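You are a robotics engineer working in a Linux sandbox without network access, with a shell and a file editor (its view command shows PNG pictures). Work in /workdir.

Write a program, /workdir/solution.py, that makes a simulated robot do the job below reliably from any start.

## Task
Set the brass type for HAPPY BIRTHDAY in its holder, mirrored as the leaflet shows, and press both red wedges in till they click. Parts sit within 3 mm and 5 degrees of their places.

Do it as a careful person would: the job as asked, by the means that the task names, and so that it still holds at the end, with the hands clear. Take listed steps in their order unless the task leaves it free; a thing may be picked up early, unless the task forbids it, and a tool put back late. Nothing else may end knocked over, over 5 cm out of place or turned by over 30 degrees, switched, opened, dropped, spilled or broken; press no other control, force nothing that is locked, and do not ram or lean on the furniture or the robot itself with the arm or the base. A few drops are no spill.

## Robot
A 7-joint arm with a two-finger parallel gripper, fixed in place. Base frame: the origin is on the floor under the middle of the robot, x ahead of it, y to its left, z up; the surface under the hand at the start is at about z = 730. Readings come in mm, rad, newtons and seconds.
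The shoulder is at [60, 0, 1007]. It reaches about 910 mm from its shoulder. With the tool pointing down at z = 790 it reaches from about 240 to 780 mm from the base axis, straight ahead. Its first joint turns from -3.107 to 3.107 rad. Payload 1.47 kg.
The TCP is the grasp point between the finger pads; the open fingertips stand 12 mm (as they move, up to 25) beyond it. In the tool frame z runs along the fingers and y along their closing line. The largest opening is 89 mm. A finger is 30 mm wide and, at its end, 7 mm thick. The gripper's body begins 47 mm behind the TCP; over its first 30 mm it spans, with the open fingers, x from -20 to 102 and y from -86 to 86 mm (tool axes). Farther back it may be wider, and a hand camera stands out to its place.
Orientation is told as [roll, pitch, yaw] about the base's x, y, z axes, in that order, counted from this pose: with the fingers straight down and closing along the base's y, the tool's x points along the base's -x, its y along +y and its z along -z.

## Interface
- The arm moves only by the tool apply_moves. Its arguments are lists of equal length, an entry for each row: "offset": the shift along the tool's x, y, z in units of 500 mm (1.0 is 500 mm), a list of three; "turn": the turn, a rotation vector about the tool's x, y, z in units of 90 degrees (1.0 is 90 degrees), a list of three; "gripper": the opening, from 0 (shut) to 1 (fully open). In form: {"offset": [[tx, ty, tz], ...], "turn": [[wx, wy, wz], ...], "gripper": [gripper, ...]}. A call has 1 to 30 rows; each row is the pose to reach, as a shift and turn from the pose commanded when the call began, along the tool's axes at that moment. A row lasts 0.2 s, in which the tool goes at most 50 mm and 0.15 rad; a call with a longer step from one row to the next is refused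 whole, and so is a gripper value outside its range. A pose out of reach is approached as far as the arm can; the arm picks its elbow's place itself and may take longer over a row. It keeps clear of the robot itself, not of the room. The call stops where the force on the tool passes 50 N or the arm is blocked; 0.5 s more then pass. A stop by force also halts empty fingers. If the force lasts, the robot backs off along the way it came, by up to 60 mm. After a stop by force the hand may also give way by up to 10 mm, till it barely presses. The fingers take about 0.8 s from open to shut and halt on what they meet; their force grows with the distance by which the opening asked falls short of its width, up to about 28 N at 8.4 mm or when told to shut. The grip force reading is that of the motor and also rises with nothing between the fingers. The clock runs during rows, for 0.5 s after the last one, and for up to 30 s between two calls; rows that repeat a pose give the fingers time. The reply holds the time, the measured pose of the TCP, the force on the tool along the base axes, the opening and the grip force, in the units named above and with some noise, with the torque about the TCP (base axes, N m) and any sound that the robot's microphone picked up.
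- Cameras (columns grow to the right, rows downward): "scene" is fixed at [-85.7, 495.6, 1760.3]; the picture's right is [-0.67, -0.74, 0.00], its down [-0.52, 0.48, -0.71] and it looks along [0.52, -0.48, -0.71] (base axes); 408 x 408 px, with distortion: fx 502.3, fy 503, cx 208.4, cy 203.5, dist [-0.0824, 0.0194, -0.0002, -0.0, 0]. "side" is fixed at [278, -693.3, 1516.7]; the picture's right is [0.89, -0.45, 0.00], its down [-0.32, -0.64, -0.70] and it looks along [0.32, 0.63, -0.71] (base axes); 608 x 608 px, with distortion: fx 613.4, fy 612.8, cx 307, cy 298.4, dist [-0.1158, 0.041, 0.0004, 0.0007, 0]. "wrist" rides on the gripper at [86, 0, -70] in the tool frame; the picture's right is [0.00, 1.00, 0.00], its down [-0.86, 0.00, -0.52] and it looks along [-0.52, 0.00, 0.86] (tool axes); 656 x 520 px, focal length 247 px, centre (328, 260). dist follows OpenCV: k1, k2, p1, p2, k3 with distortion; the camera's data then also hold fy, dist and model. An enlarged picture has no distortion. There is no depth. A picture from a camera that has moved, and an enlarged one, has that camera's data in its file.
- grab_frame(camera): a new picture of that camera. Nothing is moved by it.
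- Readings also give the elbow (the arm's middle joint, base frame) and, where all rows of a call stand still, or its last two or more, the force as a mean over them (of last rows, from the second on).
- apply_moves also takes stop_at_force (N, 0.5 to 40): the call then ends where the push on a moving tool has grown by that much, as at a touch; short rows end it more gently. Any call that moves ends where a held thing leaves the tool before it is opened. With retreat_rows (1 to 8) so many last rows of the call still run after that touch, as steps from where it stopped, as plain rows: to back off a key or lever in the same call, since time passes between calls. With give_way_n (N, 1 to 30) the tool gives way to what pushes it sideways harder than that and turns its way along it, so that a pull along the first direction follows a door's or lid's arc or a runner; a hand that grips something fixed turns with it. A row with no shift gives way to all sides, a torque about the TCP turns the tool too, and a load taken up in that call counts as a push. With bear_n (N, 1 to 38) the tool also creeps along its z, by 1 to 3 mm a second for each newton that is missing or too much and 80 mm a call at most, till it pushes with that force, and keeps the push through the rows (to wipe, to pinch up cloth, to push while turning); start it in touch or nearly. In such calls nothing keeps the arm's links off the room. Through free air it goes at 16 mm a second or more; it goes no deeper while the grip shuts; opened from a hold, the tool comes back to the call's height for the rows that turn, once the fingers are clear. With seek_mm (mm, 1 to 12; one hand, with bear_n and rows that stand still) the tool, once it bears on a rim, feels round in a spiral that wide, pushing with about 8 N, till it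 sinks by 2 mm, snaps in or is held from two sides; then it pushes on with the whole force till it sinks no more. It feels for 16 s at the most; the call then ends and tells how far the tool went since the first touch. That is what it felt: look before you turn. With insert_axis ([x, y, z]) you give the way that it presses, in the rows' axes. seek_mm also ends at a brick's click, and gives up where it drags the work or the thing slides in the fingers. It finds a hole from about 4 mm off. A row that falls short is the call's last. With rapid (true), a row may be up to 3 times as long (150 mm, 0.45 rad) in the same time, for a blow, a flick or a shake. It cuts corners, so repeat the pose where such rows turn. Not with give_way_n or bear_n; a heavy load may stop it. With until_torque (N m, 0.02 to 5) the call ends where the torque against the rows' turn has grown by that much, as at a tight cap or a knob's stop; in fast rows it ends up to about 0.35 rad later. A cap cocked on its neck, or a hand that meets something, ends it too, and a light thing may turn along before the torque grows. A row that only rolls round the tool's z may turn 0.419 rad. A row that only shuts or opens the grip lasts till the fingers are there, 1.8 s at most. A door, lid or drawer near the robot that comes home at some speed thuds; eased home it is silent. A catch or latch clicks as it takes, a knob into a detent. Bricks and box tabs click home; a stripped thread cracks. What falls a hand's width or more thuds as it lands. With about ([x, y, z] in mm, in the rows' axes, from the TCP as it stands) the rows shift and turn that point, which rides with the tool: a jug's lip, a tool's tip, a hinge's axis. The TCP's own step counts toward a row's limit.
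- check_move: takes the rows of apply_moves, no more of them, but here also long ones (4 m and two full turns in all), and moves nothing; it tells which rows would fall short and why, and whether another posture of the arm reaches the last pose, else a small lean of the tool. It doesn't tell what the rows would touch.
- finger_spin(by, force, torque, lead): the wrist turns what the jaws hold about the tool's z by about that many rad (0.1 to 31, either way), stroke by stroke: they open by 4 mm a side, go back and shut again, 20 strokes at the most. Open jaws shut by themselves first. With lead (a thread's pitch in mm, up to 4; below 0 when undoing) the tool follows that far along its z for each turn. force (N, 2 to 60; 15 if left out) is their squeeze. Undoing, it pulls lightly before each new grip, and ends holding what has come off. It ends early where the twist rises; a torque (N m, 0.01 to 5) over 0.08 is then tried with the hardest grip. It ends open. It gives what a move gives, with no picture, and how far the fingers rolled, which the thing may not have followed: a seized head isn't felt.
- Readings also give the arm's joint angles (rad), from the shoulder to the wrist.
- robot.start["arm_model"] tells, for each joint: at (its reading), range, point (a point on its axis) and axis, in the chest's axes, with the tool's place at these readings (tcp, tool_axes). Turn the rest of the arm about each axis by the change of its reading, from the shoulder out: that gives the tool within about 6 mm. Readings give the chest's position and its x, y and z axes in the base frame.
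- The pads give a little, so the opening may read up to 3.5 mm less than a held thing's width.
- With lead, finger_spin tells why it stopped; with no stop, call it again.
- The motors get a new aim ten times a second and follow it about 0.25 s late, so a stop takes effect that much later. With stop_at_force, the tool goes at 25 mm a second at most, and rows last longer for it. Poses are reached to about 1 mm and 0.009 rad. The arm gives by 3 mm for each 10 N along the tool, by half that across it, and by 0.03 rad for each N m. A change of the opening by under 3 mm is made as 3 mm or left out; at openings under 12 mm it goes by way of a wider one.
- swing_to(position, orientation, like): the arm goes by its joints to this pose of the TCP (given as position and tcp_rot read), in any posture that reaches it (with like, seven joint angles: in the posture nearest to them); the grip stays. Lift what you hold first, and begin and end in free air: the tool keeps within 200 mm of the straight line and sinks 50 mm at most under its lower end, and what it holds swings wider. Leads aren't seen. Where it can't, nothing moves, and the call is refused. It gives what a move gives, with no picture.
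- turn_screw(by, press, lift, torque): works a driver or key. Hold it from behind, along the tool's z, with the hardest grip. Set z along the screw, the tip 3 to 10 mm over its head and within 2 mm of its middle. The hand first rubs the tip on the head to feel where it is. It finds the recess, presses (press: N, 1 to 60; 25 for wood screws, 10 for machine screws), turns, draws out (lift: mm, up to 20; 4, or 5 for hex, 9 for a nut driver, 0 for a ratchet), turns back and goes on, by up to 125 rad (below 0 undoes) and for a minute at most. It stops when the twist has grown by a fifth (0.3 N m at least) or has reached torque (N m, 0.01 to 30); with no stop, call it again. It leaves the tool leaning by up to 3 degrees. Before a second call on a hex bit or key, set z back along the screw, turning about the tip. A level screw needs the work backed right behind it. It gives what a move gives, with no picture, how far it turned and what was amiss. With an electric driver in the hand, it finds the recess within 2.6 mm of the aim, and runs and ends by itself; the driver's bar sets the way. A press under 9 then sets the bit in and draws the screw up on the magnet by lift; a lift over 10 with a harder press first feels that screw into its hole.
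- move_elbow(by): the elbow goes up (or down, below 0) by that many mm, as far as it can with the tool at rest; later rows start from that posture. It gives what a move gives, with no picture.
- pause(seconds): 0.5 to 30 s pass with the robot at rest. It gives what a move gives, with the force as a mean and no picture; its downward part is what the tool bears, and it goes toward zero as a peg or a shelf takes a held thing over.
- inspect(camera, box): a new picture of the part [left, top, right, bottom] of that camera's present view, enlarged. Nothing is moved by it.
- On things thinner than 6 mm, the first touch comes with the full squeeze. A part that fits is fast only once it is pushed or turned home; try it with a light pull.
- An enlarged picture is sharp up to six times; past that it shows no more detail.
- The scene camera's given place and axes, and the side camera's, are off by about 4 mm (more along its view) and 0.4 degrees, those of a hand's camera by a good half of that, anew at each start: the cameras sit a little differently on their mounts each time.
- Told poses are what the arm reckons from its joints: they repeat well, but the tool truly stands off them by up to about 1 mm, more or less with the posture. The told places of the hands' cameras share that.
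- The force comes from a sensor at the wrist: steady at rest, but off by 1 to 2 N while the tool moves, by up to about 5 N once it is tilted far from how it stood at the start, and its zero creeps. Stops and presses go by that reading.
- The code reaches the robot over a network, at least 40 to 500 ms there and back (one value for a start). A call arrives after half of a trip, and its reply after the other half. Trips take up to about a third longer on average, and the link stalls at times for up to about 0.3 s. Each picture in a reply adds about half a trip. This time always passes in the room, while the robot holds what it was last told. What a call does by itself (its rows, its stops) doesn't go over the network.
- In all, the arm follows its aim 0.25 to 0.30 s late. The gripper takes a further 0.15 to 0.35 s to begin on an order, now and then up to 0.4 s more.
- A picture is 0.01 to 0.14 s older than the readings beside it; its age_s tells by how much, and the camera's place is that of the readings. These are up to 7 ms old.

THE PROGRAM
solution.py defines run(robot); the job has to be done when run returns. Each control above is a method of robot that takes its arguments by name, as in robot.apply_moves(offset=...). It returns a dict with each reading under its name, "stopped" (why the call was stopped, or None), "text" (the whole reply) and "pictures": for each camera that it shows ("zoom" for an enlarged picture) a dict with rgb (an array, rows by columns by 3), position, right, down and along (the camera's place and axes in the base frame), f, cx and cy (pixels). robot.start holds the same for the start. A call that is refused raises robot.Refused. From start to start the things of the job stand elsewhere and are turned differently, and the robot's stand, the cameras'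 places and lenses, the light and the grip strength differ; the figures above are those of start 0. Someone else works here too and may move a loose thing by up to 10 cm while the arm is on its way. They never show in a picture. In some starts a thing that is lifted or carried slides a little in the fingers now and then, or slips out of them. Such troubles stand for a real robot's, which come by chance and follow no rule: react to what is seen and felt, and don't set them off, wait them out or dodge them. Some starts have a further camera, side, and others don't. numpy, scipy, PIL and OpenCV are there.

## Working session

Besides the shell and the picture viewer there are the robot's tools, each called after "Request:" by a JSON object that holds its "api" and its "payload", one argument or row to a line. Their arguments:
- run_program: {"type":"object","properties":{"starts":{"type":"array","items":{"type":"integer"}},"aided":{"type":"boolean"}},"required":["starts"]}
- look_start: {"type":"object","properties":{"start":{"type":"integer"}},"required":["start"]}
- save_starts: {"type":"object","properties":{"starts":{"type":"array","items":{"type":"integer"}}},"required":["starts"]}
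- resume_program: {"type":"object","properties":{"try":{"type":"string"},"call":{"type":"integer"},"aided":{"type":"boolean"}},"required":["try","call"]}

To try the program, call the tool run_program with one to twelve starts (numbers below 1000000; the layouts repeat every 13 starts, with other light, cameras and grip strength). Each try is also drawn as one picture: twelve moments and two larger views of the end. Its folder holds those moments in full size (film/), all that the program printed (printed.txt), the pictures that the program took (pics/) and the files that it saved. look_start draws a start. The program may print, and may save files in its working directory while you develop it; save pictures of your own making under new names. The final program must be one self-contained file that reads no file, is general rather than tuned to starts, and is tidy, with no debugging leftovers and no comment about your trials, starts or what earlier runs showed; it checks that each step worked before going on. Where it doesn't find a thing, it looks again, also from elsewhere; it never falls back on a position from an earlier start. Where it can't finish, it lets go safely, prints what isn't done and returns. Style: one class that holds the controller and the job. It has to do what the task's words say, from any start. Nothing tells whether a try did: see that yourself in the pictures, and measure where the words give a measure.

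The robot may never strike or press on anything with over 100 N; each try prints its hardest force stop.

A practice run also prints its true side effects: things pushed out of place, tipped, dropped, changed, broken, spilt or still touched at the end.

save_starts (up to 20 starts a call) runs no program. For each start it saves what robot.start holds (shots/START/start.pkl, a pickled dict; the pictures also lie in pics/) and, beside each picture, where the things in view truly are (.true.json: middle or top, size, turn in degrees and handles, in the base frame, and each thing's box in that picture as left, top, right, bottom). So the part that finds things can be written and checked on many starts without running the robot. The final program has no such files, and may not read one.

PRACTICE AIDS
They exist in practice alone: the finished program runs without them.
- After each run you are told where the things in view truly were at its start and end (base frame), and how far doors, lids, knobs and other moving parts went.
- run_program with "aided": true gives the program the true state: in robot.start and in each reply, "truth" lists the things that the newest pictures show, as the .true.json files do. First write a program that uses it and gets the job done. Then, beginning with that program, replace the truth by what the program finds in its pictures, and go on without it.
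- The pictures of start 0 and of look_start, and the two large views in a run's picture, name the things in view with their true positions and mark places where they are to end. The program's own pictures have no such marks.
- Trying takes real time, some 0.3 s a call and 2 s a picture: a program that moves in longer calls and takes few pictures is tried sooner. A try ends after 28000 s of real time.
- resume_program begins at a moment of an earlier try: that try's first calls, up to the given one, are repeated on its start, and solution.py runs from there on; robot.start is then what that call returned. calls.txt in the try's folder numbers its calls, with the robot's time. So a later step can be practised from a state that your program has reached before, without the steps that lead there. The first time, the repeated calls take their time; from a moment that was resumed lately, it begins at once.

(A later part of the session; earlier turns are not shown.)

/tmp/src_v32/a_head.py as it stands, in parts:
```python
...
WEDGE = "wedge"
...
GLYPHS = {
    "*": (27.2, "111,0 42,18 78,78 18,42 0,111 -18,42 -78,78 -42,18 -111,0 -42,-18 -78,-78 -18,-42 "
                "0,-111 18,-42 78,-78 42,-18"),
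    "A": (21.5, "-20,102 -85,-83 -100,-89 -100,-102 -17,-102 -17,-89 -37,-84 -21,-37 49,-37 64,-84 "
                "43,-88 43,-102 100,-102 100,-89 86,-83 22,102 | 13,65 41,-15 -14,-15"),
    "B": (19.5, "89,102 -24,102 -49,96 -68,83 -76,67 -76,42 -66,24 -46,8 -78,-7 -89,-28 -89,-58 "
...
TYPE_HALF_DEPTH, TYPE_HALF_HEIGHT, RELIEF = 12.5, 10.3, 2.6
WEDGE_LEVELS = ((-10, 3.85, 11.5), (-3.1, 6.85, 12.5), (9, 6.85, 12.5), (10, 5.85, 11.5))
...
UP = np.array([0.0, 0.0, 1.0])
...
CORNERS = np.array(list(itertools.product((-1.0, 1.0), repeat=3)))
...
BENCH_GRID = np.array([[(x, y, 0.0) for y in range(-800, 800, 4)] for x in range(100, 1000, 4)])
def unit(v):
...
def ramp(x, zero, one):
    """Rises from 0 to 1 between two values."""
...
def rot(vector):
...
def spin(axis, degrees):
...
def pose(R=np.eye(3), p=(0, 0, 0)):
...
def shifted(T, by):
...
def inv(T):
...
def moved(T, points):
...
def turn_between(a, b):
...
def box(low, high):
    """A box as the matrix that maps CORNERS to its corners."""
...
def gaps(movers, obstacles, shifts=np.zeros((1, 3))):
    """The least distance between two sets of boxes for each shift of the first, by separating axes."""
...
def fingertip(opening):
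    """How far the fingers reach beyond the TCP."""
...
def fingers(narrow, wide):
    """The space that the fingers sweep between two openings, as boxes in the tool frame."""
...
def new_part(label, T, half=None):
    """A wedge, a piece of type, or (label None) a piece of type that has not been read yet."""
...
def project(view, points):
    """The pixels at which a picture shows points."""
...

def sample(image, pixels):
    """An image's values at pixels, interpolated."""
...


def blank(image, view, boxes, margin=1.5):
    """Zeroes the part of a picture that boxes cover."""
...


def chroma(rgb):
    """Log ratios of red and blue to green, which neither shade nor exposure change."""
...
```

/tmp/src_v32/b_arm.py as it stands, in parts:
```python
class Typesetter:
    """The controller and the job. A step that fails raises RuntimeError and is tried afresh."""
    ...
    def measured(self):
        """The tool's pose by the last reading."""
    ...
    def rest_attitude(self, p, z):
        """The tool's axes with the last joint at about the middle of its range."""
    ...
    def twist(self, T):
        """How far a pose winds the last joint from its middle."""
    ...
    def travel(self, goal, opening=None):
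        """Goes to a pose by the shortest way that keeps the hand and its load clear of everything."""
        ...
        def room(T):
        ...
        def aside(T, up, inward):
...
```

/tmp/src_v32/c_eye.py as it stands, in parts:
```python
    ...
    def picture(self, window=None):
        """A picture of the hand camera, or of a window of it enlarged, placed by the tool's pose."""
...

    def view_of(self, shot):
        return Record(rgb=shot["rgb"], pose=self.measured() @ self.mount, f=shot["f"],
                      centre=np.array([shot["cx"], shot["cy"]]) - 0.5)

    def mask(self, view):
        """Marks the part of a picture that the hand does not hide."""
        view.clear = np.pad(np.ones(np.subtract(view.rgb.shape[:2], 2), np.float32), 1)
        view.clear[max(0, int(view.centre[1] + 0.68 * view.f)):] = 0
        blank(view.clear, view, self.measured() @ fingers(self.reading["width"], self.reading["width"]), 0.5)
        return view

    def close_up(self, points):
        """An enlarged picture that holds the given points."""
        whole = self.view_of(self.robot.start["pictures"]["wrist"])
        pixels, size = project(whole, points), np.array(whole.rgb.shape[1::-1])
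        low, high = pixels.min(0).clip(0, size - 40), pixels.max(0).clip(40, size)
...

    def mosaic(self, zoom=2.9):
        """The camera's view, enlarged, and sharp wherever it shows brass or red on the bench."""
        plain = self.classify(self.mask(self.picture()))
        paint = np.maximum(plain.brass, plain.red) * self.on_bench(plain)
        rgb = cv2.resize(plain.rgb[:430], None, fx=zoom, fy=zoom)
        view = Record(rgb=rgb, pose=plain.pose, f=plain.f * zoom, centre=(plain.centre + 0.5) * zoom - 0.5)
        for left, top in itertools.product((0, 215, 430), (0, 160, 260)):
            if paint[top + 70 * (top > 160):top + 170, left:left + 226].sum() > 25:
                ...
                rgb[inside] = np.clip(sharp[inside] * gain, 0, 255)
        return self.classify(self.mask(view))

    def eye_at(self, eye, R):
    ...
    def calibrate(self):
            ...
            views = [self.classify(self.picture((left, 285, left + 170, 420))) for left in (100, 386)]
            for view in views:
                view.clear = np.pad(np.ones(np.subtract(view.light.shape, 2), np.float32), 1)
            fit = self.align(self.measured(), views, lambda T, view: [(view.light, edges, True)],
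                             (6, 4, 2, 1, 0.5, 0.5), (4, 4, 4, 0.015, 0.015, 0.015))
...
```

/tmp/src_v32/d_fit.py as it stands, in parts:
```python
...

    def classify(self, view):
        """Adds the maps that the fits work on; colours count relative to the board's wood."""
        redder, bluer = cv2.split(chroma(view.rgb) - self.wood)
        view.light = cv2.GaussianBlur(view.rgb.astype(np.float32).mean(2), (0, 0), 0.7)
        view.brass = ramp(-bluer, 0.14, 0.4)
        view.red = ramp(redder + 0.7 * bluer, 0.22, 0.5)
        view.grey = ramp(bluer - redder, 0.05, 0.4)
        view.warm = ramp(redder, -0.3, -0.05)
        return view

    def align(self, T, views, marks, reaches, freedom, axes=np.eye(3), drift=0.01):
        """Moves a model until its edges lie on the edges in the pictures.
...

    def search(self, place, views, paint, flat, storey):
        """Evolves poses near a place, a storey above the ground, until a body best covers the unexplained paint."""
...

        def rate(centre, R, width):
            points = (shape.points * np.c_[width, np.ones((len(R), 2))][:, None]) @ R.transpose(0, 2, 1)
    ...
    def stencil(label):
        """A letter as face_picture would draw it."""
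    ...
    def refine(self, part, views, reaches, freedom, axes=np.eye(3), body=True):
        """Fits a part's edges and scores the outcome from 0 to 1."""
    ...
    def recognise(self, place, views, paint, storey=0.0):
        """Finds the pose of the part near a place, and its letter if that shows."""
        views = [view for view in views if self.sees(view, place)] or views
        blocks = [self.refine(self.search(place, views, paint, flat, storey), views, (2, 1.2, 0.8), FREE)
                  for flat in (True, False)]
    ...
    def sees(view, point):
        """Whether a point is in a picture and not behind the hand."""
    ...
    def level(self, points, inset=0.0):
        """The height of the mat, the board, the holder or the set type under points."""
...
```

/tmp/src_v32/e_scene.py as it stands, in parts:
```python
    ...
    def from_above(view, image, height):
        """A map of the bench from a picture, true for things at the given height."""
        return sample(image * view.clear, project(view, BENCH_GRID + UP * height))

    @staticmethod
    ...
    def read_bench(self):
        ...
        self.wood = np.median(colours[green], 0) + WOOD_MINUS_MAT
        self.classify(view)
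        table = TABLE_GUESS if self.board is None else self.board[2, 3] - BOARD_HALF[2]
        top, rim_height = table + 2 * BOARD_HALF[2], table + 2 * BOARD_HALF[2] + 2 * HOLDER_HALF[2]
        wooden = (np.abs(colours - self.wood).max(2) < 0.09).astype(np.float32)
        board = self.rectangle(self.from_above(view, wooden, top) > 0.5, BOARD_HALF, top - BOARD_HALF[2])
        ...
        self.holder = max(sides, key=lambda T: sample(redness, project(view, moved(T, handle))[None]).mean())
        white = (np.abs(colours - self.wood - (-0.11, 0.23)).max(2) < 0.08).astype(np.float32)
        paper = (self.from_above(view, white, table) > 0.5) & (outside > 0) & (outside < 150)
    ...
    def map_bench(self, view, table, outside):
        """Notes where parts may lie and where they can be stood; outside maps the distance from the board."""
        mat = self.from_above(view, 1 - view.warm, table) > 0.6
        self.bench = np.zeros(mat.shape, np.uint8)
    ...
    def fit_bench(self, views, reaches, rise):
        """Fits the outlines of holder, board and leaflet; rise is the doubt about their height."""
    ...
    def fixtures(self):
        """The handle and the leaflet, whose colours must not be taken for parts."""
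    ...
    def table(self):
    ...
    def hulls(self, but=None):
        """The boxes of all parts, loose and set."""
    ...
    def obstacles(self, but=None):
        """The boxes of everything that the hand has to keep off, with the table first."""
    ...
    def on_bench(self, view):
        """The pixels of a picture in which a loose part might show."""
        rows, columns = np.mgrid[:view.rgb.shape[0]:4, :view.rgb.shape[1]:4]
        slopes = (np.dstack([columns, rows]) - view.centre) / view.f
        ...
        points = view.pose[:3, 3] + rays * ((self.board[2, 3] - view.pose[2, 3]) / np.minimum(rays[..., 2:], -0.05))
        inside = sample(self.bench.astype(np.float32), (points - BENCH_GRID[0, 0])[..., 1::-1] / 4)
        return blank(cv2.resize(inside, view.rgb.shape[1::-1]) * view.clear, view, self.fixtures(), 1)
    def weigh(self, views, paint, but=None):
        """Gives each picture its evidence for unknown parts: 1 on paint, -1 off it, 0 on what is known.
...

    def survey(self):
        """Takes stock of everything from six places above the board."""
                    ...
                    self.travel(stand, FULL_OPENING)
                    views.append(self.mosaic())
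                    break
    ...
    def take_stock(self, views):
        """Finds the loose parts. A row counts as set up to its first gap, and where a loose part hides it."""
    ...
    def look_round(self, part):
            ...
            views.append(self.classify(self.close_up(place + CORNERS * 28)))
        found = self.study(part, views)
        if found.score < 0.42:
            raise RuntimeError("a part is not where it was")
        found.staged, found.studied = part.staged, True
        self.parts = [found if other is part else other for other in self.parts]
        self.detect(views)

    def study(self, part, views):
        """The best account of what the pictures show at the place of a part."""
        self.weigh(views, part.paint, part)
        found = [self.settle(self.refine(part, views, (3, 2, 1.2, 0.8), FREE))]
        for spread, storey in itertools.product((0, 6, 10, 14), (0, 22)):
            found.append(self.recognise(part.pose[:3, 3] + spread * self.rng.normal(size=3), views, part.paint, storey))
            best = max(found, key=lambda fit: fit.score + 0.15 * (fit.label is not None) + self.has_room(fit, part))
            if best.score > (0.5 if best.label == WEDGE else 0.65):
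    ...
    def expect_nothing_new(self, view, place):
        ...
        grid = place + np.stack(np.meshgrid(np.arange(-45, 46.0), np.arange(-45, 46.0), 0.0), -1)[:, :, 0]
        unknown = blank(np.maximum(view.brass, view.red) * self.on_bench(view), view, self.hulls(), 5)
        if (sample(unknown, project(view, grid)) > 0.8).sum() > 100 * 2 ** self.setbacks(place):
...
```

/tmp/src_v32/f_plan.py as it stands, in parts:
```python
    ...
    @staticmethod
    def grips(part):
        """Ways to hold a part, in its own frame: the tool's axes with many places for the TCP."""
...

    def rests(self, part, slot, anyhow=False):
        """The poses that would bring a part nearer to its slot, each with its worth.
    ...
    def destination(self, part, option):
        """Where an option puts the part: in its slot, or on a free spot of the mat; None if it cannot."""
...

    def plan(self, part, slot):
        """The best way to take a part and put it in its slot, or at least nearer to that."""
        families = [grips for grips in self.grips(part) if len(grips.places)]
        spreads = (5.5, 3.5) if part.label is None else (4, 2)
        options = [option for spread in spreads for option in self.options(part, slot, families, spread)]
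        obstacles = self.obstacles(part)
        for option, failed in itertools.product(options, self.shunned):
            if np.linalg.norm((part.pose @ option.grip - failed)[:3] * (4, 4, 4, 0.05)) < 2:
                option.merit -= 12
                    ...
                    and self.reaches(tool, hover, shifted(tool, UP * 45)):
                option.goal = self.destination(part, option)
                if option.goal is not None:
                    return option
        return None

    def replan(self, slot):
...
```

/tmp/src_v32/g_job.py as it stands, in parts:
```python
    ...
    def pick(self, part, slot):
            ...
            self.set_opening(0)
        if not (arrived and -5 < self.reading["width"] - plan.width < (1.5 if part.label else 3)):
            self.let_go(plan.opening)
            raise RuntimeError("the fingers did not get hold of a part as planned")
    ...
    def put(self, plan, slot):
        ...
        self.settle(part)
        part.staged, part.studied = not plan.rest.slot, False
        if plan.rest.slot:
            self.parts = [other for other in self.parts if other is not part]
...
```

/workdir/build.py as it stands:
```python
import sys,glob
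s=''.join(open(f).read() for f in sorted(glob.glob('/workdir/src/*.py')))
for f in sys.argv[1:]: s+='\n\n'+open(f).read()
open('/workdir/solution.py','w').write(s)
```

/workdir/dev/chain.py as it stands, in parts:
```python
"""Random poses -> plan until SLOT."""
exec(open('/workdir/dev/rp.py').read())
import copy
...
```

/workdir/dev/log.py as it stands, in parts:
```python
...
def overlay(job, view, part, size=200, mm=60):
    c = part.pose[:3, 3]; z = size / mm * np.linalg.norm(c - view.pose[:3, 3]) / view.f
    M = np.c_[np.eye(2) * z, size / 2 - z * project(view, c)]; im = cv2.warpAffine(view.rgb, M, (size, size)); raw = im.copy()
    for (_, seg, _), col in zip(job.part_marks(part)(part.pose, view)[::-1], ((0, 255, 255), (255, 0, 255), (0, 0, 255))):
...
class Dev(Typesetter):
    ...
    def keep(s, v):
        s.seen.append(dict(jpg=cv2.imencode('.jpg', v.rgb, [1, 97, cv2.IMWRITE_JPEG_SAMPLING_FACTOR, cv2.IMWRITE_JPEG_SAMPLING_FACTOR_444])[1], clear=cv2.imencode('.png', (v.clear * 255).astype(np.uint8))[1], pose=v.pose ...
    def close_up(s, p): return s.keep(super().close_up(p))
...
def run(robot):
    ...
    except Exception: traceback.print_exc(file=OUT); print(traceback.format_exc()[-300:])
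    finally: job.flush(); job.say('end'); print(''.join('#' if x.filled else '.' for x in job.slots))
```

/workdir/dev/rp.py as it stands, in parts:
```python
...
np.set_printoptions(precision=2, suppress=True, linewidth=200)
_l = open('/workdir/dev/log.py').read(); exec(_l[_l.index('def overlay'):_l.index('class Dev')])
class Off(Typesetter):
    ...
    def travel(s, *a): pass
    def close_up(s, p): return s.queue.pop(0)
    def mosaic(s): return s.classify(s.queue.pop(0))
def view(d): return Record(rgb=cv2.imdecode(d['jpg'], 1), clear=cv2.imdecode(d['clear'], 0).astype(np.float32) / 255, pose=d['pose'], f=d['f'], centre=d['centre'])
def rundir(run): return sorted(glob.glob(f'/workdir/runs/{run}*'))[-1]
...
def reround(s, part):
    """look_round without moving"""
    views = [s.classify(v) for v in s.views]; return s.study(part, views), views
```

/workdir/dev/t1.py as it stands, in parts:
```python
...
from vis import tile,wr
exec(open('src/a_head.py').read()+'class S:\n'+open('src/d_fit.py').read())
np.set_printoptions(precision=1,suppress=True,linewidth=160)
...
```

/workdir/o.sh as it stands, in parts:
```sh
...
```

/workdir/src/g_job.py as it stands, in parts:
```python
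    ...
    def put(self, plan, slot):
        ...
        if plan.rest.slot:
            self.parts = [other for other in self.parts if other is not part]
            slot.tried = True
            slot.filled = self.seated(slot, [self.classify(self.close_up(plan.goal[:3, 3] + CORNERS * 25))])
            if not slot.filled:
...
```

```bash
cd /workdir && cat > /tmp/e.py <<'E'
from sub import sub, between
A,B,C,D,E,F,G=['src/'+n for n in ('a_head.py','b_arm.py','c_eye.py','d_fit.py','e_scene.py','f_plan.py','g_job.py')]
between(A,'def sample(','def blank(','''def to_map(shares):
    """Packs values from 0 to 1 into bytes."""
    return (255 * shares + 0.5).astype(np.uint8)


def sample(image, pixels):
    """An image's values at pixels, interpolated; those of a packed map run from 0 to 1."""
    grid = pixels.reshape(len(pixels), -1, 2).astype(np.float32)
    values = cv2.remap(image, grid, None, cv2.INTER_LINEAR, borderMode=cv2.BORDER_REPLICATE)
    return values.reshape(pixels.shape[:-1]) / np.float32(255 if image.dtype == np.uint8 else 1)


''')
between(C,'    def view_of(','    def close_up(','''    def view_of(self, shot):
        return self.new_view(shot["rgb"], shot["f"], np.array([shot["cx"], shot["cy"]]) - 0.5)

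    def new_view(self, rgb, f, centre):
        """A picture with its camera's data, and with a map of the pixels that can be trusted."""
        clear = np.pad(np.full(np.subtract(rgb.shape[:2], 2), 255, np.uint8), 1)
        return Record(rgb=rgb, pose=self.measured() @ self.mount, f=f, centre=centre, clear=clear)

    def mask(self, view):
        """Strikes out the part of a picture that the hand hides."""
        view.clear[max(0, int(view.centre[1] + 0.68 * view.f)):] = 0
        blank(view.clear, view, self.measured() @ fingers(self.reading["width"], self.reading["width"]), 0.5)
        return view

''')
sub(C,'''        plain = self.classify(self.mask(self.picture()))
        paint = np.maximum(plain.brass, plain.red) * self.on_bench(plain)
        rgb = cv2.resize(plain.rgb[:430], None, fx=zoom, fy=zoom)
        view = Record(rgb=rgb, pose=plain.pose, f=plain.f * zoom, centre=(plain.centre + 0.5) * zoom - 0.5)
''','''        plain = self.mask(self.picture())
        paint = self.painted(self.classify(plain))
        rgb = cv2.resize(plain.rgb[:430], None, fx=zoom, fy=zoom)
        view = self.new_view(rgb, plain.f * zoom, (plain.centre + 0.5) * zoom - 0.5)
''')
sub(C,'''        return self.classify(self.mask(view))
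''','''        return self.mask(view)
''')
sub(C,'''            for view in views:
                view.clear = np.pad(np.ones(np.subtract(view.light.shape, 2), np.float32), 1)
''','')
between(D,'    def classify(','    def align(','''    def classify(self, view):
        """Turns a picture into the maps that the fits work on; colours count relative to the board's wood."""
        redder, bluer = cv2.split(chroma(view.rgb) - self.wood)
        return Record(pose=view.pose, f=view.f, centre=view.centre, clear=view.clear,
                      light=cv2.GaussianBlur(view.rgb.sum(2, np.uint16), (0, 0), 0.7),
                      brass=to_map(ramp(-bluer, 0.14, 0.4)), red=to_map(ramp(redder + 0.7 * bluer, 0.22, 0.5)),
                      grey=to_map(ramp(bluer - redder, 0.05, 0.4)), warm=to_map(ramp(redder, -0.3, -0.05)))

''')
between(D,'    def search(','        def rate(','''    def crop(self, view, place, paint):
        """The evidence for an unknown part near a place, summed along the rows of pixels.

        It is 1 on paint, -1 off it and 0 on what is known. The dark faces of the set type count as
        background, so that a part on top of them shows.
        """
        zoom = 2 * ((place - view.pose[:3, 3]) @ view.pose[:3, 2]) / view.f
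        warp = np.c_[np.eye(2) * zoom, 100 - zoom * project(view, place)]
        clear, painted = (cv2.warpAffine(image, warp, (200, 200)) for image in (view.clear, getattr(view, paint)))
        crop = Record(pose=view.pose, f=view.f * zoom, centre=warp @ np.r_[view.centre, 1], clear=clear)
        faces = [self.holder @ slot.place @ box((*-slot.part.half[:2], slot.part.half[2]), slot.part.half + UP)
                 for slot in self.slots if slot.filled and slot.part.paint == "brass"]
        plain = (painted / np.float32(127.5) - 1) * self.on_bench(crop)
        unknown = blank(plain.copy(), crop, self.hulls())
        evidence = cv2.GaussianBlur(np.where(blank(np.ones_like(plain), crop, faces, 0), unknown, plain), (0, 0), 1)
        crop.sums = np.cumsum(evidence, 1) - evidence / 2
        return crop

    def search(self, place, crops, paint, flat, storey):
        """Evolves poses near a place, a storey above the ground, until a body best covers the unexplained paint."""
        part = new_part(WEDGE if paint == "red" else None, pose(), (10, TYPE_HALF_DEPTH, TYPE_HALF_HEIGHT))
        shape, rng, count = part.body, self.rng, 900
        loops = np.eye(len(shape.faces))[shape.right] - np.eye(len(shape.faces))[shape.left]
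        spots = np.linspace(0.125, 0.875, 4, dtype=np.float32)[:, None]

''')
sub(D,'''        blocks = [self.refine(self.search(place, views, paint, flat, storey), views''','''        crops = [self.crop(view, place, paint) for view in views]
        blocks = [self.refine(self.search(place, crops, paint, flat, storey), views''')
sub(E,'''        return sample(image * view.clear, project(view, BENCH_GRID + UP * height))
''','''        pixels = project(view, BENCH_GRID + UP * height)
        return sample(image, pixels) * sample(view.clear, pixels)
''')
sub(E,'''        self.classify(view)
''','''        view = self.classify(view)
''')
sub(E,'''        wooden = (np.abs(colours - self.wood).max(2) < 0.09).astype(np.float32)''','''        wooden = to_map(np.abs(colours - self.wood).max(2) < 0.09)''')
sub(E,'''        white = (np.abs(colours - self.wood - (-0.11, 0.23)).max(2) < 0.08).astype(np.float32)''','''        white = to_map(np.abs(colours - self.wood - (-0.11, 0.23)).max(2) < 0.08)''')
sub(E,'1 - view.warm','~view.warm')
sub(E,'''np.mgrid[:view.rgb.shape[0]:4, :view.rgb.shape[1]:4]''','''np.mgrid[:view.clear.shape[0]:4, :view.clear.shape[1]:4]''')
between(E,'''        inside = sample(self.bench.astype''','''    def survey(''','''        inside = sample(to_map(self.bench), (points - BENCH_GRID[0, 0])[..., 1::-1] / 4)
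        return blank(cv2.resize(inside, view.clear.shape[::-1]) * (view.clear == 255), view, self.fixtures(), 1)

    def painted(self, view):
        """The pixels of a picture that show brass or red on the bench."""
        return np.maximum(view.brass, view.red) * self.on_bench(view) / 255

    def try_place(self, place, views, paint, least):
        """Adds the part at a place, if the pictures show one that is not known yet."""
        if any(self.sees(view, place) for view in views):
            part = self.recognise(place, views, paint)
            if part.score > least and self.has_room(part):
                self.parts.append(part)

    def has_room(self, part):
        """Whether a part could be where it is said to be, beside those that are known."""
        return gaps(np.array([part.pose @ part.hull]), np.array([*self.table(), *self.hulls()]))[0] > -7

    def detect(self, views, suspects=()):
        """Adds the parts at suspected places, then those that account for the pictures' paint, the plainest first."""
        places = BENCH_GRID + UP * (self.level(BENCH_GRID)[..., None] + 11)
        pixels = [project(view, places) for view in views]
        seen = [sample(self.on_bench(view), spots) for view, spots in zip(views, pixels)]
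        for paint in ("red", "brass"):
            for place in suspects:
                self.try_place(place, views, paint, 0.45)
            untried = self.bench.copy()
            for _ in range(30):
                votes = 0
                for view, spots, weight in zip(views, pixels, seen):
                    unknown = sample(blank(getattr(view, paint).copy(), view, self.hulls()), spots)
                    votes += cv2.GaussianBlur(ramp(unknown, 0.5, 1) * weight, (0, 0), 2) * weight
                votes *= untried / np.maximum(sum(seen), 1)
                place = places[np.unravel_index(votes.argmax(), votes.shape)]
                if votes.max() < 0.1:
                    break
                untried &= np.linalg.norm(places - place, axis=2) > 8
                self.try_place(place, views, paint, 0.25)

''')
sub(E,'views.append(self.mosaic())','views.append(self.classify(self.mosaic()))')
sub(E,'''        found = self.study(part, views)
''','''        self.parts = [other for other in self.parts if other is not part]
        found = self.study(part, views)
''')
sub(E,'''        self.parts = [found if other is part else other for other in self.parts]
''','''        self.parts.append(found)
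''')
sub(E,'''        self.weigh(views, part.paint, part)
''','')
sub(E,'self.has_room(fit, part)','self.has_room(fit)')
sub(E,'blank(np.maximum(view.brass, view.red) * self.on_bench(view), view, self.hulls(), 5)','blank(self.painted(view), view, self.hulls(), 5)')
# dev tools
sub('dev/log.py',"clear=cv2.imencode('.png', (v.clear * 255).astype(np.uint8))[1]","clear=cv2.imencode('.png', v.clear)[1]")
sub('dev/log.py',"im = cv2.warpAffine(view.rgb, M, (size, size))","im = cv2.warpAffine(view.rgb if hasattr(view, 'rgb') else cv2.merge([(view.light // 3).astype(np.uint8)] * 3), M, (size, size))")
sub('dev/log.py',"    def close_up(s, p):","    def classify(s, v):\n        r = super().classify(v)\n        if v.rgb.shape[1] < 1500: r.rgb = v.rgb\n        return r\n    def close_up(s, p):")
sub('dev/log.py',"job.say('end');","job.say('MB', __import__('resource').getrusage(0).ru_maxrss // 1024, 'cpu', int(time.process_time()), 'end');")
sub('dev/rp.py',"clear=cv2.imdecode(d['clear'], 0).astype(np.float32) / 255","clear=cv2.imdecode(d['clear'], 0)")
sub('dev/rp.py',"    def mosaic(s): return s.classify(s.queue.pop(0))","    def mosaic(s): return s.queue.pop(0)\n    def classify(s, v):\n        r = super().classify(v); r.rgb = v.rgb; return r")
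sub('dev/rp.py',"views = [s.classify(v) for v in s.views]; return s.study","views = [s.classify(v) for v in s.views]; s.parts = [p for p in s.parts if p is not part]; return s.study")
E
cat src/*.py > /tmp/old.py; PYTHONPATH=. python /tmp/e.py; grep -n "self.wood =" -A1 src/*.py; cat > /tmp/m.py <<'E'
import resource
def rss(): return resource.getrusage(resource.RUSAGE_SELF).ru_maxrss/1024
exec(open('dev/rp.py').read())
print('imports',rss())
n,kind,s,args=next(records('032_start260003',('survey',)))
print('loaded',rss(),s.wood.dtype); s.queue=None
views=[Typesetter.classify(s,s.views.pop(0)) for v in range(6)]; print('classified',rss())
t=time.process_time(); s.fit_bench(views,(6,3,1.5,1),5); s.take_stock(views); print('stock',rss(),len(s.parts),time.process_time()-t)
print(' '.join(f'{str(p.label)[0]}{p.score:.2f}' for p in s.parts))
E
python /tmp/m.py; grep -m1 '^    [A-Za-z*][0-9]' runs/032_start260003/out.txt
```

```text
src/b_arm.py:13:        self.wood = self.board = self.holder = self.leaflet = None
src/b_arm.py-14-        self.bench = self.spots = None
--
src/e_scene.py:34:        self.wood = np.median(colours[green], 0) + WOOD_MINUS_MAT
src/e_scene.py-35-        view = self.classify(view)
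imports 96.15234375
loaded 159.53515625 float32
classified 285.19140625
stock 285.19140625 19 7.872298424
w0.60 w0.61 N0.70 N0.80 N0.83 A0.90 K0.92 I0.88 D0.89 R0.90 Y0.86 B0.92 T0.86 *0.90 P0.95 Y0.91 E0.95 P0.86 H0.90
    w0.60 w0.62 N0.70 N0.81 N0.83 A0.90 K0.92 I0.88 D0.90 R0.90 Y0.86 B0.92 T0.86 *0.90 P0.95 Y0.91 E0.95 P0.86 H0.90
```

```bash
cd /workdir && cat > /tmp/e.py <<'E'
from sub import sub, between
F,G='src/f_plan.py','src/g_job.py'
between(F,'    def grips(','    def rests(','''    def grips(part, skew):
        """Ways to hold a part, in its own frame: the tool's axes with many places for the TCP.

        With a skew, the fingers are turned by so many degrees against its sides and meet two upright edges.
        """
        depths, offsets = (4, 5, 6, 7, 8, 9, 10, 12, 14, 16, 19), np.arange(-14.0, 15)
        depth, offset = (grid.ravel() for grid in np.meshgrid(depths, offsets))
        upright = np.abs(part.pose[2, :3]).argmax()
        for axis, sign, angle in itertools.product(range(3), (1, -1), range(0, 360, 5)):
            y, z = np.eye(3)[axis] * sign, spin(axis, angle)[:, (axis + 1) % 3]
            if abs(part.pose[2, axis]) > 0.65 or part.pose[2, :3] @ z > -0.45 or skew and axis == upright:
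                continue
            R, low, high = spin(upright, skew) @ np.c_[np.cross(y, z), y, z], -part.half, part.half
            if part.label == WEDGE and axis != 2:
                low[2] = WEDGE_LEVELS[1][0]
            ranges = [[part.hull[k, 3]] if k == axis else np.arange(low[k] + 0.5, high[k]) for k in range(3)]
            if skew:
                ranges = [ranges[k] if k == upright else [high[k] * np.sign(R[k, 1])] for k in range(3)]
            contact = np.array(list(itertools.product(*ranges)))
            contact = np.array([contact, contact * (2 * np.eye(3)[upright] - 1)] if skew else [contact]) @ R
            middle, tip = contact.mean((0, 1)), contact[..., 2].min() - 0.5 + depth
            between = np.abs(contact[..., 0] - (middle[0] + offset)[:, None, None]) < 14.5
            area = (between & (contact[..., 2] < tip[:, None, None] - 0.25)).sum(2).min(1) * (10 if skew else 1)
            enough = 500 if axis == 2 and part.label is not None and not skew else 160
            width = 2 * np.abs(R[:, 1]) @ np.diag(part.hull)[:3]
            places = np.c_[middle[0] + offset, np.full(len(tip), middle[1]), tip - fingertip(width)] @ R.T
            quality = 18 * np.minimum(area / enough, 1) - 0.2 * np.abs(offset) - 0.05 * depth
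            firm = area > enough / 8 + 20
            yield Record(R=R, width=width, places=places[firm], quality=quality[firm])

''')
sub(F,'''    def plan(self, part, slot):
        """The best way to take a part and put it in its slot, or at least nearer to that."""
        families = [grips for grips in self.grips(part) if len(grips.places)]
''','''    def plan(self, part, slot):
        """The best way to take a part and put it in its slot, or nearer to that, or at least into the open."""
        return self.choose(part, slot, (0,)) or self.choose(part, None, (15, -15, 30, -30, 45))

    def choose(self, part, slot, skews):
        """The best of the options with the given skews that the arm can carry out, or None."""
        families = [grips for skew in skews for grips in self.grips(part, skew) if len(grips.places)]
''')
sub(F,'''                option.goal = self.destination(part, option)
                if option.goal is not None:
                    return option
        return None
''','''                option.goal, option.square = self.destination(part, option), not any(skews)
                if option.goal is not None:
                    return option
        return None
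''')
sub(G,'''        if not (arrived and -5 < self.reading["width"] - plan.width < (1.5 if part.label else 3)):
''','''        least, most = (-5, 1.5 if part.label else 3) if plan.square else (-0.6 * plan.width, 3)
        if not (arrived and least < self.reading["width"] - plan.width < most):
''')
sub(G,'''        part.staged, part.studied = not plan.rest.slot, False
''','''        part.staged, part.studied = not plan.rest.slot, False
''')
E
PYTHONPATH=. python /tmp/e.py; cat > dev/moved.py <<'E'
"""The other worker's moves -> is there a plan?"""
exec(open('/workdir/dev/rp.py').read())
import copy
rng=np.random.default_rng(int(sys.argv[1])); N=int(sys.argv[2])
runs=['031_start1300','031_start1301','031_start1302','027_start3','027_start4','027_start5','027_start6','027_start7','027_start8','031_start1309','031_start1310','031_start1311','031_start1312']
base=[next(iter(states(r).values())) for r in runs]; cnt=dict(square=0,skew=0,none=0,under=0,easy=0)
for i in range(N):
    s=copy.deepcopy(base[i%13]); cand=[p for p in s.parts if p.label not in ('K','E')]; part=cand[rng.integers(len(cand))]
    s.parts=[p for p in s.parts if p is part or p.label in ('K','E') or rng.random()<.6]; p0=part.pose[:3,3].copy(); ob=s.obstacles(part)
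    ax=np.abs(part.pose[2,:3]).argmax(); R=turn_between(part.pose[:3,ax]*np.sign(part.pose[2,ax]),UP)@part.pose[:3,:3]
    for _ in range(100):
        p=p0+spin(2,rng.uniform(0,360))@(rng.uniform(40,100),0,0); R1=spin(2,rng.uniform(-20,20))@R
        part.pose=pose(R1,np.r_[p[:2],0]); c=moved(part.pose@part.hull,CORNERS); lv=s.level(c)
        part.pose[2,3]=lv.max()-c[:,2].min()
        if np.ptp(lv)<1 and lv.max()<745 and gaps((part.pose@part.hull)[None],ob[2:])[0]>8: break
    L=moved(inv(s.leaflet),part.pose[:3,3]); r=np.linalg.norm((part.pose[:3,3]-s.shoulder)[:2])
    if abs(L[0])<215 and L[2]<0: cnt['under']+=1; continue
    if 430<r<740 and L[2]>60: cnt['easy']+=1; continue
    slot=next((x for x in s.slots if x.part.label==part.label),s.slots[0]); t=time.time(); o=s.plan(part,slot)
    k='none' if o is None else 'square' if o.square else 'skew'; cnt[k]+=1
    if k!='square': print(i,k,part.label,p0.round(),part.pose[:3,3].round(),f'r{r:.0f} leaf',L.round(),'up',part.pose[2,:3].round(),o and f'tilt{np.degrees(np.arccos(-(part.pose@o.grip)[2,2])):.0f} w{o.width:.0f} m{o.merit:.0f}',f'{time.time()-t:.0f}s',flush=True)
print(cnt)
E
cat > /tmp/t.py <<'E'
exec(open('dev/rp.py').read())
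st=states('032_start130012'); n=[k for k in st if k>=269][0]; s=st[n]
part=max(s.parts,key=lambda p:p.pose[0,3]); print(nm(part),part.half); t=time.time(); o=s.plan(part,s.current); T=part.pose@o.grip
print(o.square,o.width,o.opening,o.merit,T[:3].round(2),o.goal[:3].round(2),time.time()-t)
E
python /tmp/t.py; (timeout 500 python dev/moved.py 1 400 > /tmp/m1.txt 2>&1 &); timeout 500 python dev/moved.py 2 400; cat /tmp/m1.txt
```

```text
None [ 835.6 -198.9  742. ] up[-0.  1.  0.] q0.74 L0.00 [13.56 12.15 10.65]
False 36.072716509227966 47.072716509227966 80.68004241838752 [[   0.63    0.56    0.53  831.33]
 [   0.43   -0.83    0.36 -201.81]
 [   0.64    0.     -0.77  762.1 ]] [[ -0.77   0.    -0.64 420.  ]
 [ -0.64  -0.     0.77 380.  ]
 [  0.     1.     0.   742.02]] 2.011139392852783
119 none None [745. 494. 740.] [738. 577. 742.] r890 leaf [-461.  -33.   92.] up [ 0. -0. -1.] None 9s
145 skew wedge [749.  80. 750.] [780. 172. 750.] r740 leaf [-56.  -6.  55.] up [ 0. -0.  1.] tilt10 w28 m123 2s
232 none B [737. 192. 749.] [821. 226. 740.] r794 leaf [-230.   30.  -37.] up [0. 0. 1.] None 2s
275 none H [788. 464. 750.] [884. 483. 741.] r955 leaf [-369.   31.  -40.] up [ 0. -0.  1.] None 8s
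{'square': 72, 'skew': 1, 'none': 3, 'under': 2, 'easy': 322}
102 none B [737. 192. 749.] [833. 213. 740.] r801 leaf [-217.   35.  -47.] up [0. 0. 1.] None 2s
245 none None [770. 288. 742.] [829. 220. 742.] r800 leaf [-224.   35.  -44.] up [-0. -1.  0.] None 3s
249 none H [788. 464. 750.] [885. 467. 741.] r948 leaf [-352.   32.  -41.] up [ 0. -0.  1.] None 8s
{'square': 85, 'skew': 0, 'none': 3, 'under': 3, 'easy': 309}
```

```bash
cd /workdir && sed -n '276,284p' runs/032_start130012/calls.txt | cut -c1-100; cat > dev/resume.py <<'E'
class Resumed(Dev):
    def __init__(s, r):
        global LOG
        LOG = open('moves.txt', 'w'); s.fits = []; s.sheet = []; s.k = 0; s.seen = []
        d = '/workdir/runs/032_start130012/'
        with open(d + 'states.pkl', 'rb') as f:
            while True:
                n, st = pickle.load(f)
                if n >= 269: break
        s.__dict__.update(st); s.__dict__.update(pickle.load(open(d + 'bench.pkl', 'rb')))
        s.robot, s.reading = Spy(r), r.start; s.aim = s.measured(); s.stencils = {l: s.stencil(l) for l in GLYPHS}
Dev0, Dev = Dev, Resumed
E
cat > dev/skew.py <<'E'
class Skewer(Dev):
    n = 0; dice = np.random.default_rng(int(time.time()) + os.getpid())
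    def choose(s, part, slot, skews):
        if not part.staged and not any(skews) and s.n < 10 and s.dice.random() < 0.7:
            k = int(s.dice.choice((15, -15, 30, -30, 45))); o = super().choose(part, None, (k,))
            if o: s.n += 1; s.say('SKEW', k, part.label, round(o.width, 1)); return o
        return super().choose(part, slot, skews)
Dev0, Dev = Dev, Skewer
E
python build.py dev/log.py dev/resume.py
```

```text
276 467.6 s apply_moves
277 467.9 s inspect
278 472.3 s apply_moves
279 475.1 s swing_to
280 477.7 s apply_moves
281 478.0 s grab_frame
282 478.4 s inspect
283 478.9 s inspect
284 479.3 s inspect
```

Request:
{"api": "resume_program", "payload": {
  "try": "032_start130012",
  "call": 281
}}

```text
start 130012: the program ran to its end; ended at 1384 s after 529 calls; force stops 0; side effects: none; picture: runs/033_start130012/film.png
truly, at the start (base frame, mm): star type middle [766.0, -255.0, 743.0], turned -97.0 degrees; letter h type middle [498.0, 253.0, 751.0], turned 126.0 degrees; letter a type middle [566.0, -270.0, 751.0], turned -116.0 degrees; letter p type middle [624.0, -77.0, 751.0], turned 95.0 degrees; letter p type middle [584.0, 386.0, 747.0], turned 28.0 degrees; letter y type middle [511.0, 151.0, 751.0], turned -147.0 degrees; star type middle [512.0, -91.0, 751.0], turned -23.0 degrees; letter b type middle [655.0, 223.0, 751.0], turned 94.0 degrees; letter i type middle [757.0, -133.0, 736.0], turned 180.0 degrees; letter r type middle [476.0, -227.0, 740.0], turned 47.0 degrees; letter t type middle [736.0, 170.0, 751.0], turned -147.0 degrees; letter h type middle [531.0, 361.0, 751.0], turned -1.0 degrees; letter d type middle [715.0, 331.0, 751.0], turned -117.0 degrees; letter a type middle [610.0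, 205.0, 751.0], turned 40.0 degrees; letter y type middle [620.0, -175.0, 751.0], turned 5.0 degrees; locking wedge middle [755.0, -78.0, 737.0], turned 2.0 degrees
truly, at the end (base frame, mm): star type middle [608.0, 100.0, 759.0], turned 90.0 degrees; letter h type middle [564.0, 41.0, 759.0], turned -90.0 degrees; letter a type middle [564.0, 83.0, 759.0], turned -90.0 degrees; letter p type middle [608.0, 39.0, 759.0], turned -90.0 degrees; letter p type middle [608.0, 57.0, 759.0], turned -90.0 degrees; letter y type middle [608.0, 77.0, 759.0], turned -90.0 degrees; star type middle [607.0, -27.0, 759.0], turned -90.0 degrees; letter b type middle [563.0, -30.0, 759.0], turned -90.0 degrees; letter i type middle [563.0, -15.0, 759.0], turned -90.0 degrees; letter r type middle [563.0, 1.0, 759.0], turned -90.0 degrees; letter t type middle [563.0, 21.0, 759.0], turned -90.0 degrees; letter h type middle [608.0, -3.0, 759.0], turned -90.0 degrees; letter d type middle [563.0, 62.0, 759.0], turned -90.0 degrees; letter a type middle [608.0, 19.0, 759.0], turned -90.0 degrees; letter y type middle [564.0, 104.0, 759.0], turned -90.0 degrees; locking wedge middle [608.0, 123.0, 757.0], turned 90.0 degrees
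Starting afresh: no clear way.
The part is set down where it is: no clear way.
Starting afresh: the arm stopped on its way (stopped in row 4: the held thing left the tool; the commanded pose is now the measured one).
Both rows are set and locked.
#################
```

```bash
cd /workdir && W=200 ./o.sh 033 1 | head -42; tail -1 runs/033*/out.txt; grep -v '^      err\|^#' runs/033*/moves.txt | awk '$1>=76 && $1<=100' | cut -c1-170
```

```text
== /workdir/runs/033_start130012
[0 0s]   unwind [-0.02 -0.59 -0.58  2.73 -0.07  0.47 -0.52]
[44 511s] survey 13 holder [584.58  45.43 757.29] -1.5712 board [619.5   45.75 734.79] leaf (array([775.76,  43.81, 730.29]), array([0.45, 0.  , 0.89])) 35s ######...........
    w0.48 w0.62 N0.73 N0.78 D0.91 T0.87 A0.91 K0.88 H0.90 Y0.88 E0.92 B0.92 N0.32
[48 530s] round None [ 834.2 -200.   744.3] up[-1. -0.  0.] q0.32 L0.00 -> None [ 836.3 -198.9  743. ] up[-1. -0. -0.] q0.76 L0.00
[56 547s] round None [ 476.6 -226.8  740.2] up[ 1.  0. -0.] q0.78 L0.00 -> R [ 477.4 -227.   740.2] up[-1.  0. -0.] q0.84 L0.92
[64 567s] round None [399.5 281.8 736.2] up[-1.  0. -0.] q0.73 L0.00 -> I [399.1 281.8 736.3] up[-1.  0. -0.] q0.85 L0.88
[64 567s] plan None [ 836.3 -198.9  743. ] up[-1. -0. -0.] q0.76 L0.00 -> mat[360. 380. 743.] up[-1.  0.  0.] merit 81 w36/47 tilt 35/35 tw 2.3/0.8 g[-19.4  -5.2  -5.2] 2.5s
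[66 575s]   hover d [ 0.51 -0.49 -0.65] 0.3deg q0.65 L0.00
[68 580s]   feel [ 0.29 -0.16 -0.23] F [-1.8  1.   1.6]
[70 583s] TROUBLE RuntimeError('no clear way') ['put', 'travel']
[71 586s]   feel [ 0.29  0.24 31.5 ] F [-1.7  1.1  1.9]
[73 589s]   unwind [-0.35  1.13 -0.12  0.89  0.8   0.92  1.72]
[117 627s] survey 13 holder [584.76  45.72 757.16] -1.5706 board [619.59  45.57 734.66] leaf (array([775.97,  45.27, 730.16]), array([0.45, 0.  , 0.89])) 32s ######...........
    w0.48 w0.59 N0.80 N0.85 N0.61 D0.91 T0.86 H0.88 A0.92 K0.89 Y0.89 B0.93 E0.91
[121 646s] round None [ 839.1 -199.2  740.9] up[-0. -0. -1.] q0.61 L0.00 -> None [ 836.3 -198.5  742.9] up[0. 1. 0.] q0.76 L0.00
[129 663s] round None [ 477.1 -227.   740.2] up[ 1. -0. -0.] q0.85 L0.00 -> R [ 477.4 -227.1  740.1] up[-1.  0. -0.] q0.83 L0.93
[137 683s] round None [399.3 282.2 736.1] up[1. 0. 0.] q0.80 L0.00 -> I [399.  281.8 736.2] up[ 1. -0.  0.] q0.86 L0.88
[137 683s] plan None [ 836.3 -198.5  742.9] up[0. 1. 0.] q0.76 L0.00 -> mat[420. 380. 743.] up[0. 1. 0.] merit 81 w36/47 tilt 40/40 tw -0.9/-2.3 g[-5.  19.2 -5. ] 2.3s
[139 691s]   hover d [-1.25  0.18 -0.24] 0.1deg q0.70 L0.00
[141 696s]   feel [ 0.04  0.22 -0.  ] F [-2.1  0.9  2. ]
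[146 709s]   hold SLID [ 1.21 -0.69  1.31] 3.5 q0.79 L0.00 w34.3
[146 709s]   hold SLID [-0.09 -0.76  1.71] 0.0 q0.84 L0.00 w34.3
[149 714s]   feel [0.3  0.26 1.41] F [0.5 0.2 2.5]
[160 737s] round None [420.3 380.3 742.9] up[0. 1. 0.] q0.76 L0.00 -> * [419.9 380.1 742.7] up[ 0.  1. -0.] q0.80 L0.83
[160 737s] plan * [419.9 380.1 742.7] up[ 0.  1. -0.] q0.80 L0.83 -> mat[360. 380. 740.] up[0. 0. 1.] merit 113 w27/35 tilt 60/30 tw 1.7/1.4 g[ 0.  16.6 22.9] 0.3s
[162 742s]   hover d [ 0.14 -0.07 -0.07] 0.2deg q0.71 L0.48
[164 747s]   feel [-0.62  0.28 -0.22] F [-0.3 -0.9  1.5]
[168 754s]   hold  [0.09 0.   0.09] 0.5 q0.69 L0.00 w27.1
[171 759s]   feel [ 0.28 -0.27  2.48] F [-0.7  0.4  0.6]
[173 762s] plan * [360.2 379.8 740.5] up[-0.  0.  1.] q0.80 L0.83 -> SLOT merit 145 w25/33 tilt 0/0 tw -0.1/-1.4 g[-4.1  0.  28.6] 0.3s
[175 767s]   hover d [0.13 0.12 0.  ] 0.2deg q0.98 L0.97
[177 771s]   feel [-0.05 -0.05  0.3 ] F [-0.4  0.4  0.6]
[181 778s]   hold  [0.   0.01 0.  ] -0.8 q0.97 L0.86 w25.2
[182 778s]   holder [584.73  44.51 756.25] [ 0.11 -0.08 -0.17] m0.89
[184 782s]   feel [0.32 0.26 4.03] F [-0.3  0.3  0.8]
[185 784s]   feel [ 0.23  1.86 -0.5 ] F [-0.1  3.1  0.5]
[188 788s]   seated * True [-0.14 -0.04 -0.36] [-0.07  0.41  0.1 ] q0.99 L0.97
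[188 788s] plan B [654.4 223.4 749.5] up[ 0. -0.  1.] q0.93 L0.96 -> SLOT merit 145 w25/33 tilt 0/0 tw -1.3/1.5 g[-0.3  0.  26.6] 0.5s
[190 790s]   hover d [ 0.24  0.21 -0.15] 0.2deg q0.92 L0.88
[192 795s]   feel [-0.14 -0.49 -0.36] F [0.  0.4 0.5]
   ! 194 stopped in row 4: the held thing left the tool; the commande {} [-0.4  0.3  0.4]
[529 1384s] MB 305 cpu 58 end
76 598.2 apply_moves rows=8 {} p=[ 414.7 -187.5  955.9] F=[-1.2  0.6  1.5] w=88.3 q=[-0.23 -0.52 -0.35  2.71  0.22  0.49 -0.75]  
81 601.2 move_elbow rows=0 {'by': 300} p=[ 414.8 -187.5  956. ] F=[-1.2  0.6  1.5] w=88.3 q=[-0.23 -0.52 -0.35  2.71  0.22  0.49 -0.75]  
82 603.4 apply_moves rows=7 {} p=[404.2  32.4 956.2] F=[-1.1  0.5  1.5] w=88.3 q=[-0.11 -0.82  0.28  2.93  0.28  0.51 -0.07]  
89 607.6 move_elbow rows=0 {'by': 300} p=[404.3  31.9 956.1] F=[-1.2  0.6  1.4] w=88.3 q=[ 0.05 -0.81  0.08  2.93 -0.    0.49  0.12]  
90 610.8 apply_moves rows=8 {} p=[420.  298.8 955.8] F=[-1.2  0.6  1.3] w=88.3 q=[-0.17 -0.35  0.94  2.46 -0.17  0.53  0.94]  
95 613.9 move_elbow rows=0 {'by': 300} p=[420.  298.6 955.8] F=[-1.2  0.7  1.3] w=88.3 q=[-0.05 -0.3   0.83  2.45 -0.29  0.54  1.02]  
96 616.7 apply_moves rows=6 {} p=[605.3 253.2 970.7] F=[-1.   0.5  0.8] w=88.3 q=[-0.13  0.35  0.69  1.73 -0.42  0.95  0.72]  
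```

```bash
cd /workdir && cat > /tmp/t.py <<'E'
exec(open('dev/rp.py').read())
st=states('033_start130012'); s=st[64]
part=max(s.parts,key=lambda p:p.pose[0,3]); o=s.plan(part,s.current); s.held,s.grip=part,o.grip
s.aim=shifted(part.pose@o.grip,UP*45); s.reading=dict(width=34.); s.move=lambda path,op=None: print('path',len(path),[p[:3,3].round() for p in path[::3]])
t=time.time()
try: Typesetter.travel(s,shifted(o.goal@o.grip,UP*32))
except RuntimeError as e: print(e)
print(time.time()-t)
E
python /tmp/t.py; cat > /tmp/e.py <<'E'
from sub import sub, between
B='src/b_arm.py'
between(B,'        def aside(T, up, inward):','            legs = list(','''        def way_out(T, back, up, inward):
            stops = [T, T @ pose(p=-UP * back)] if back else [T]
            T = stops[-1]
            outward = (T[:3, 3] - self.shoulder) * (1, 1, 0)
            if inward < 200:
                return stops + [shifted(T, up * UP - inward * unit(outward))] if up else stops
            p = T[:3, 3] + up * UP - outward + 500 * unit(outward)
            return stops + [pose(self.rest_attitude(p, -UP) @ rot(UP * self.twist(T)), p)]

        needed, doubtful = min(room(self.aim), room(goal), 15) - 1, []
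        detours = ((0, 0, 0), (0, 15, 0), (0, 50, 0), (0, 30, 70), (150, 0, 0), (0, 120, 120), (0, 100, 200),
                   (150, 50, 200))
        for first, last in sorted(itertools.product(detours, repeat=2), key=np.sum):
            stops = way_out(self.aim, *first) + way_out(goal, *last)[::-1]
''')
E
PYTHONPATH=. python /tmp/e.py; python /tmp/t.py; python build.py dev/log.py dev/skew.py
```

```text
no clear way
0.1655442714691162
path 33 [array([ 812., -215.,  838.]), array([ 759., -252.,  930.]), array([ 731., -206.,  921.]), array([ 689., -139.,  906.]), array([647., -71., 891.]), array([605.,  -3., 877.]), array([563.,  65., 862.]), array([521., 132., 848.]), array([479., 200., 833.]), array([437., 268., 819.]), array([395., 335., 804.])]
0.15547800064086914
```

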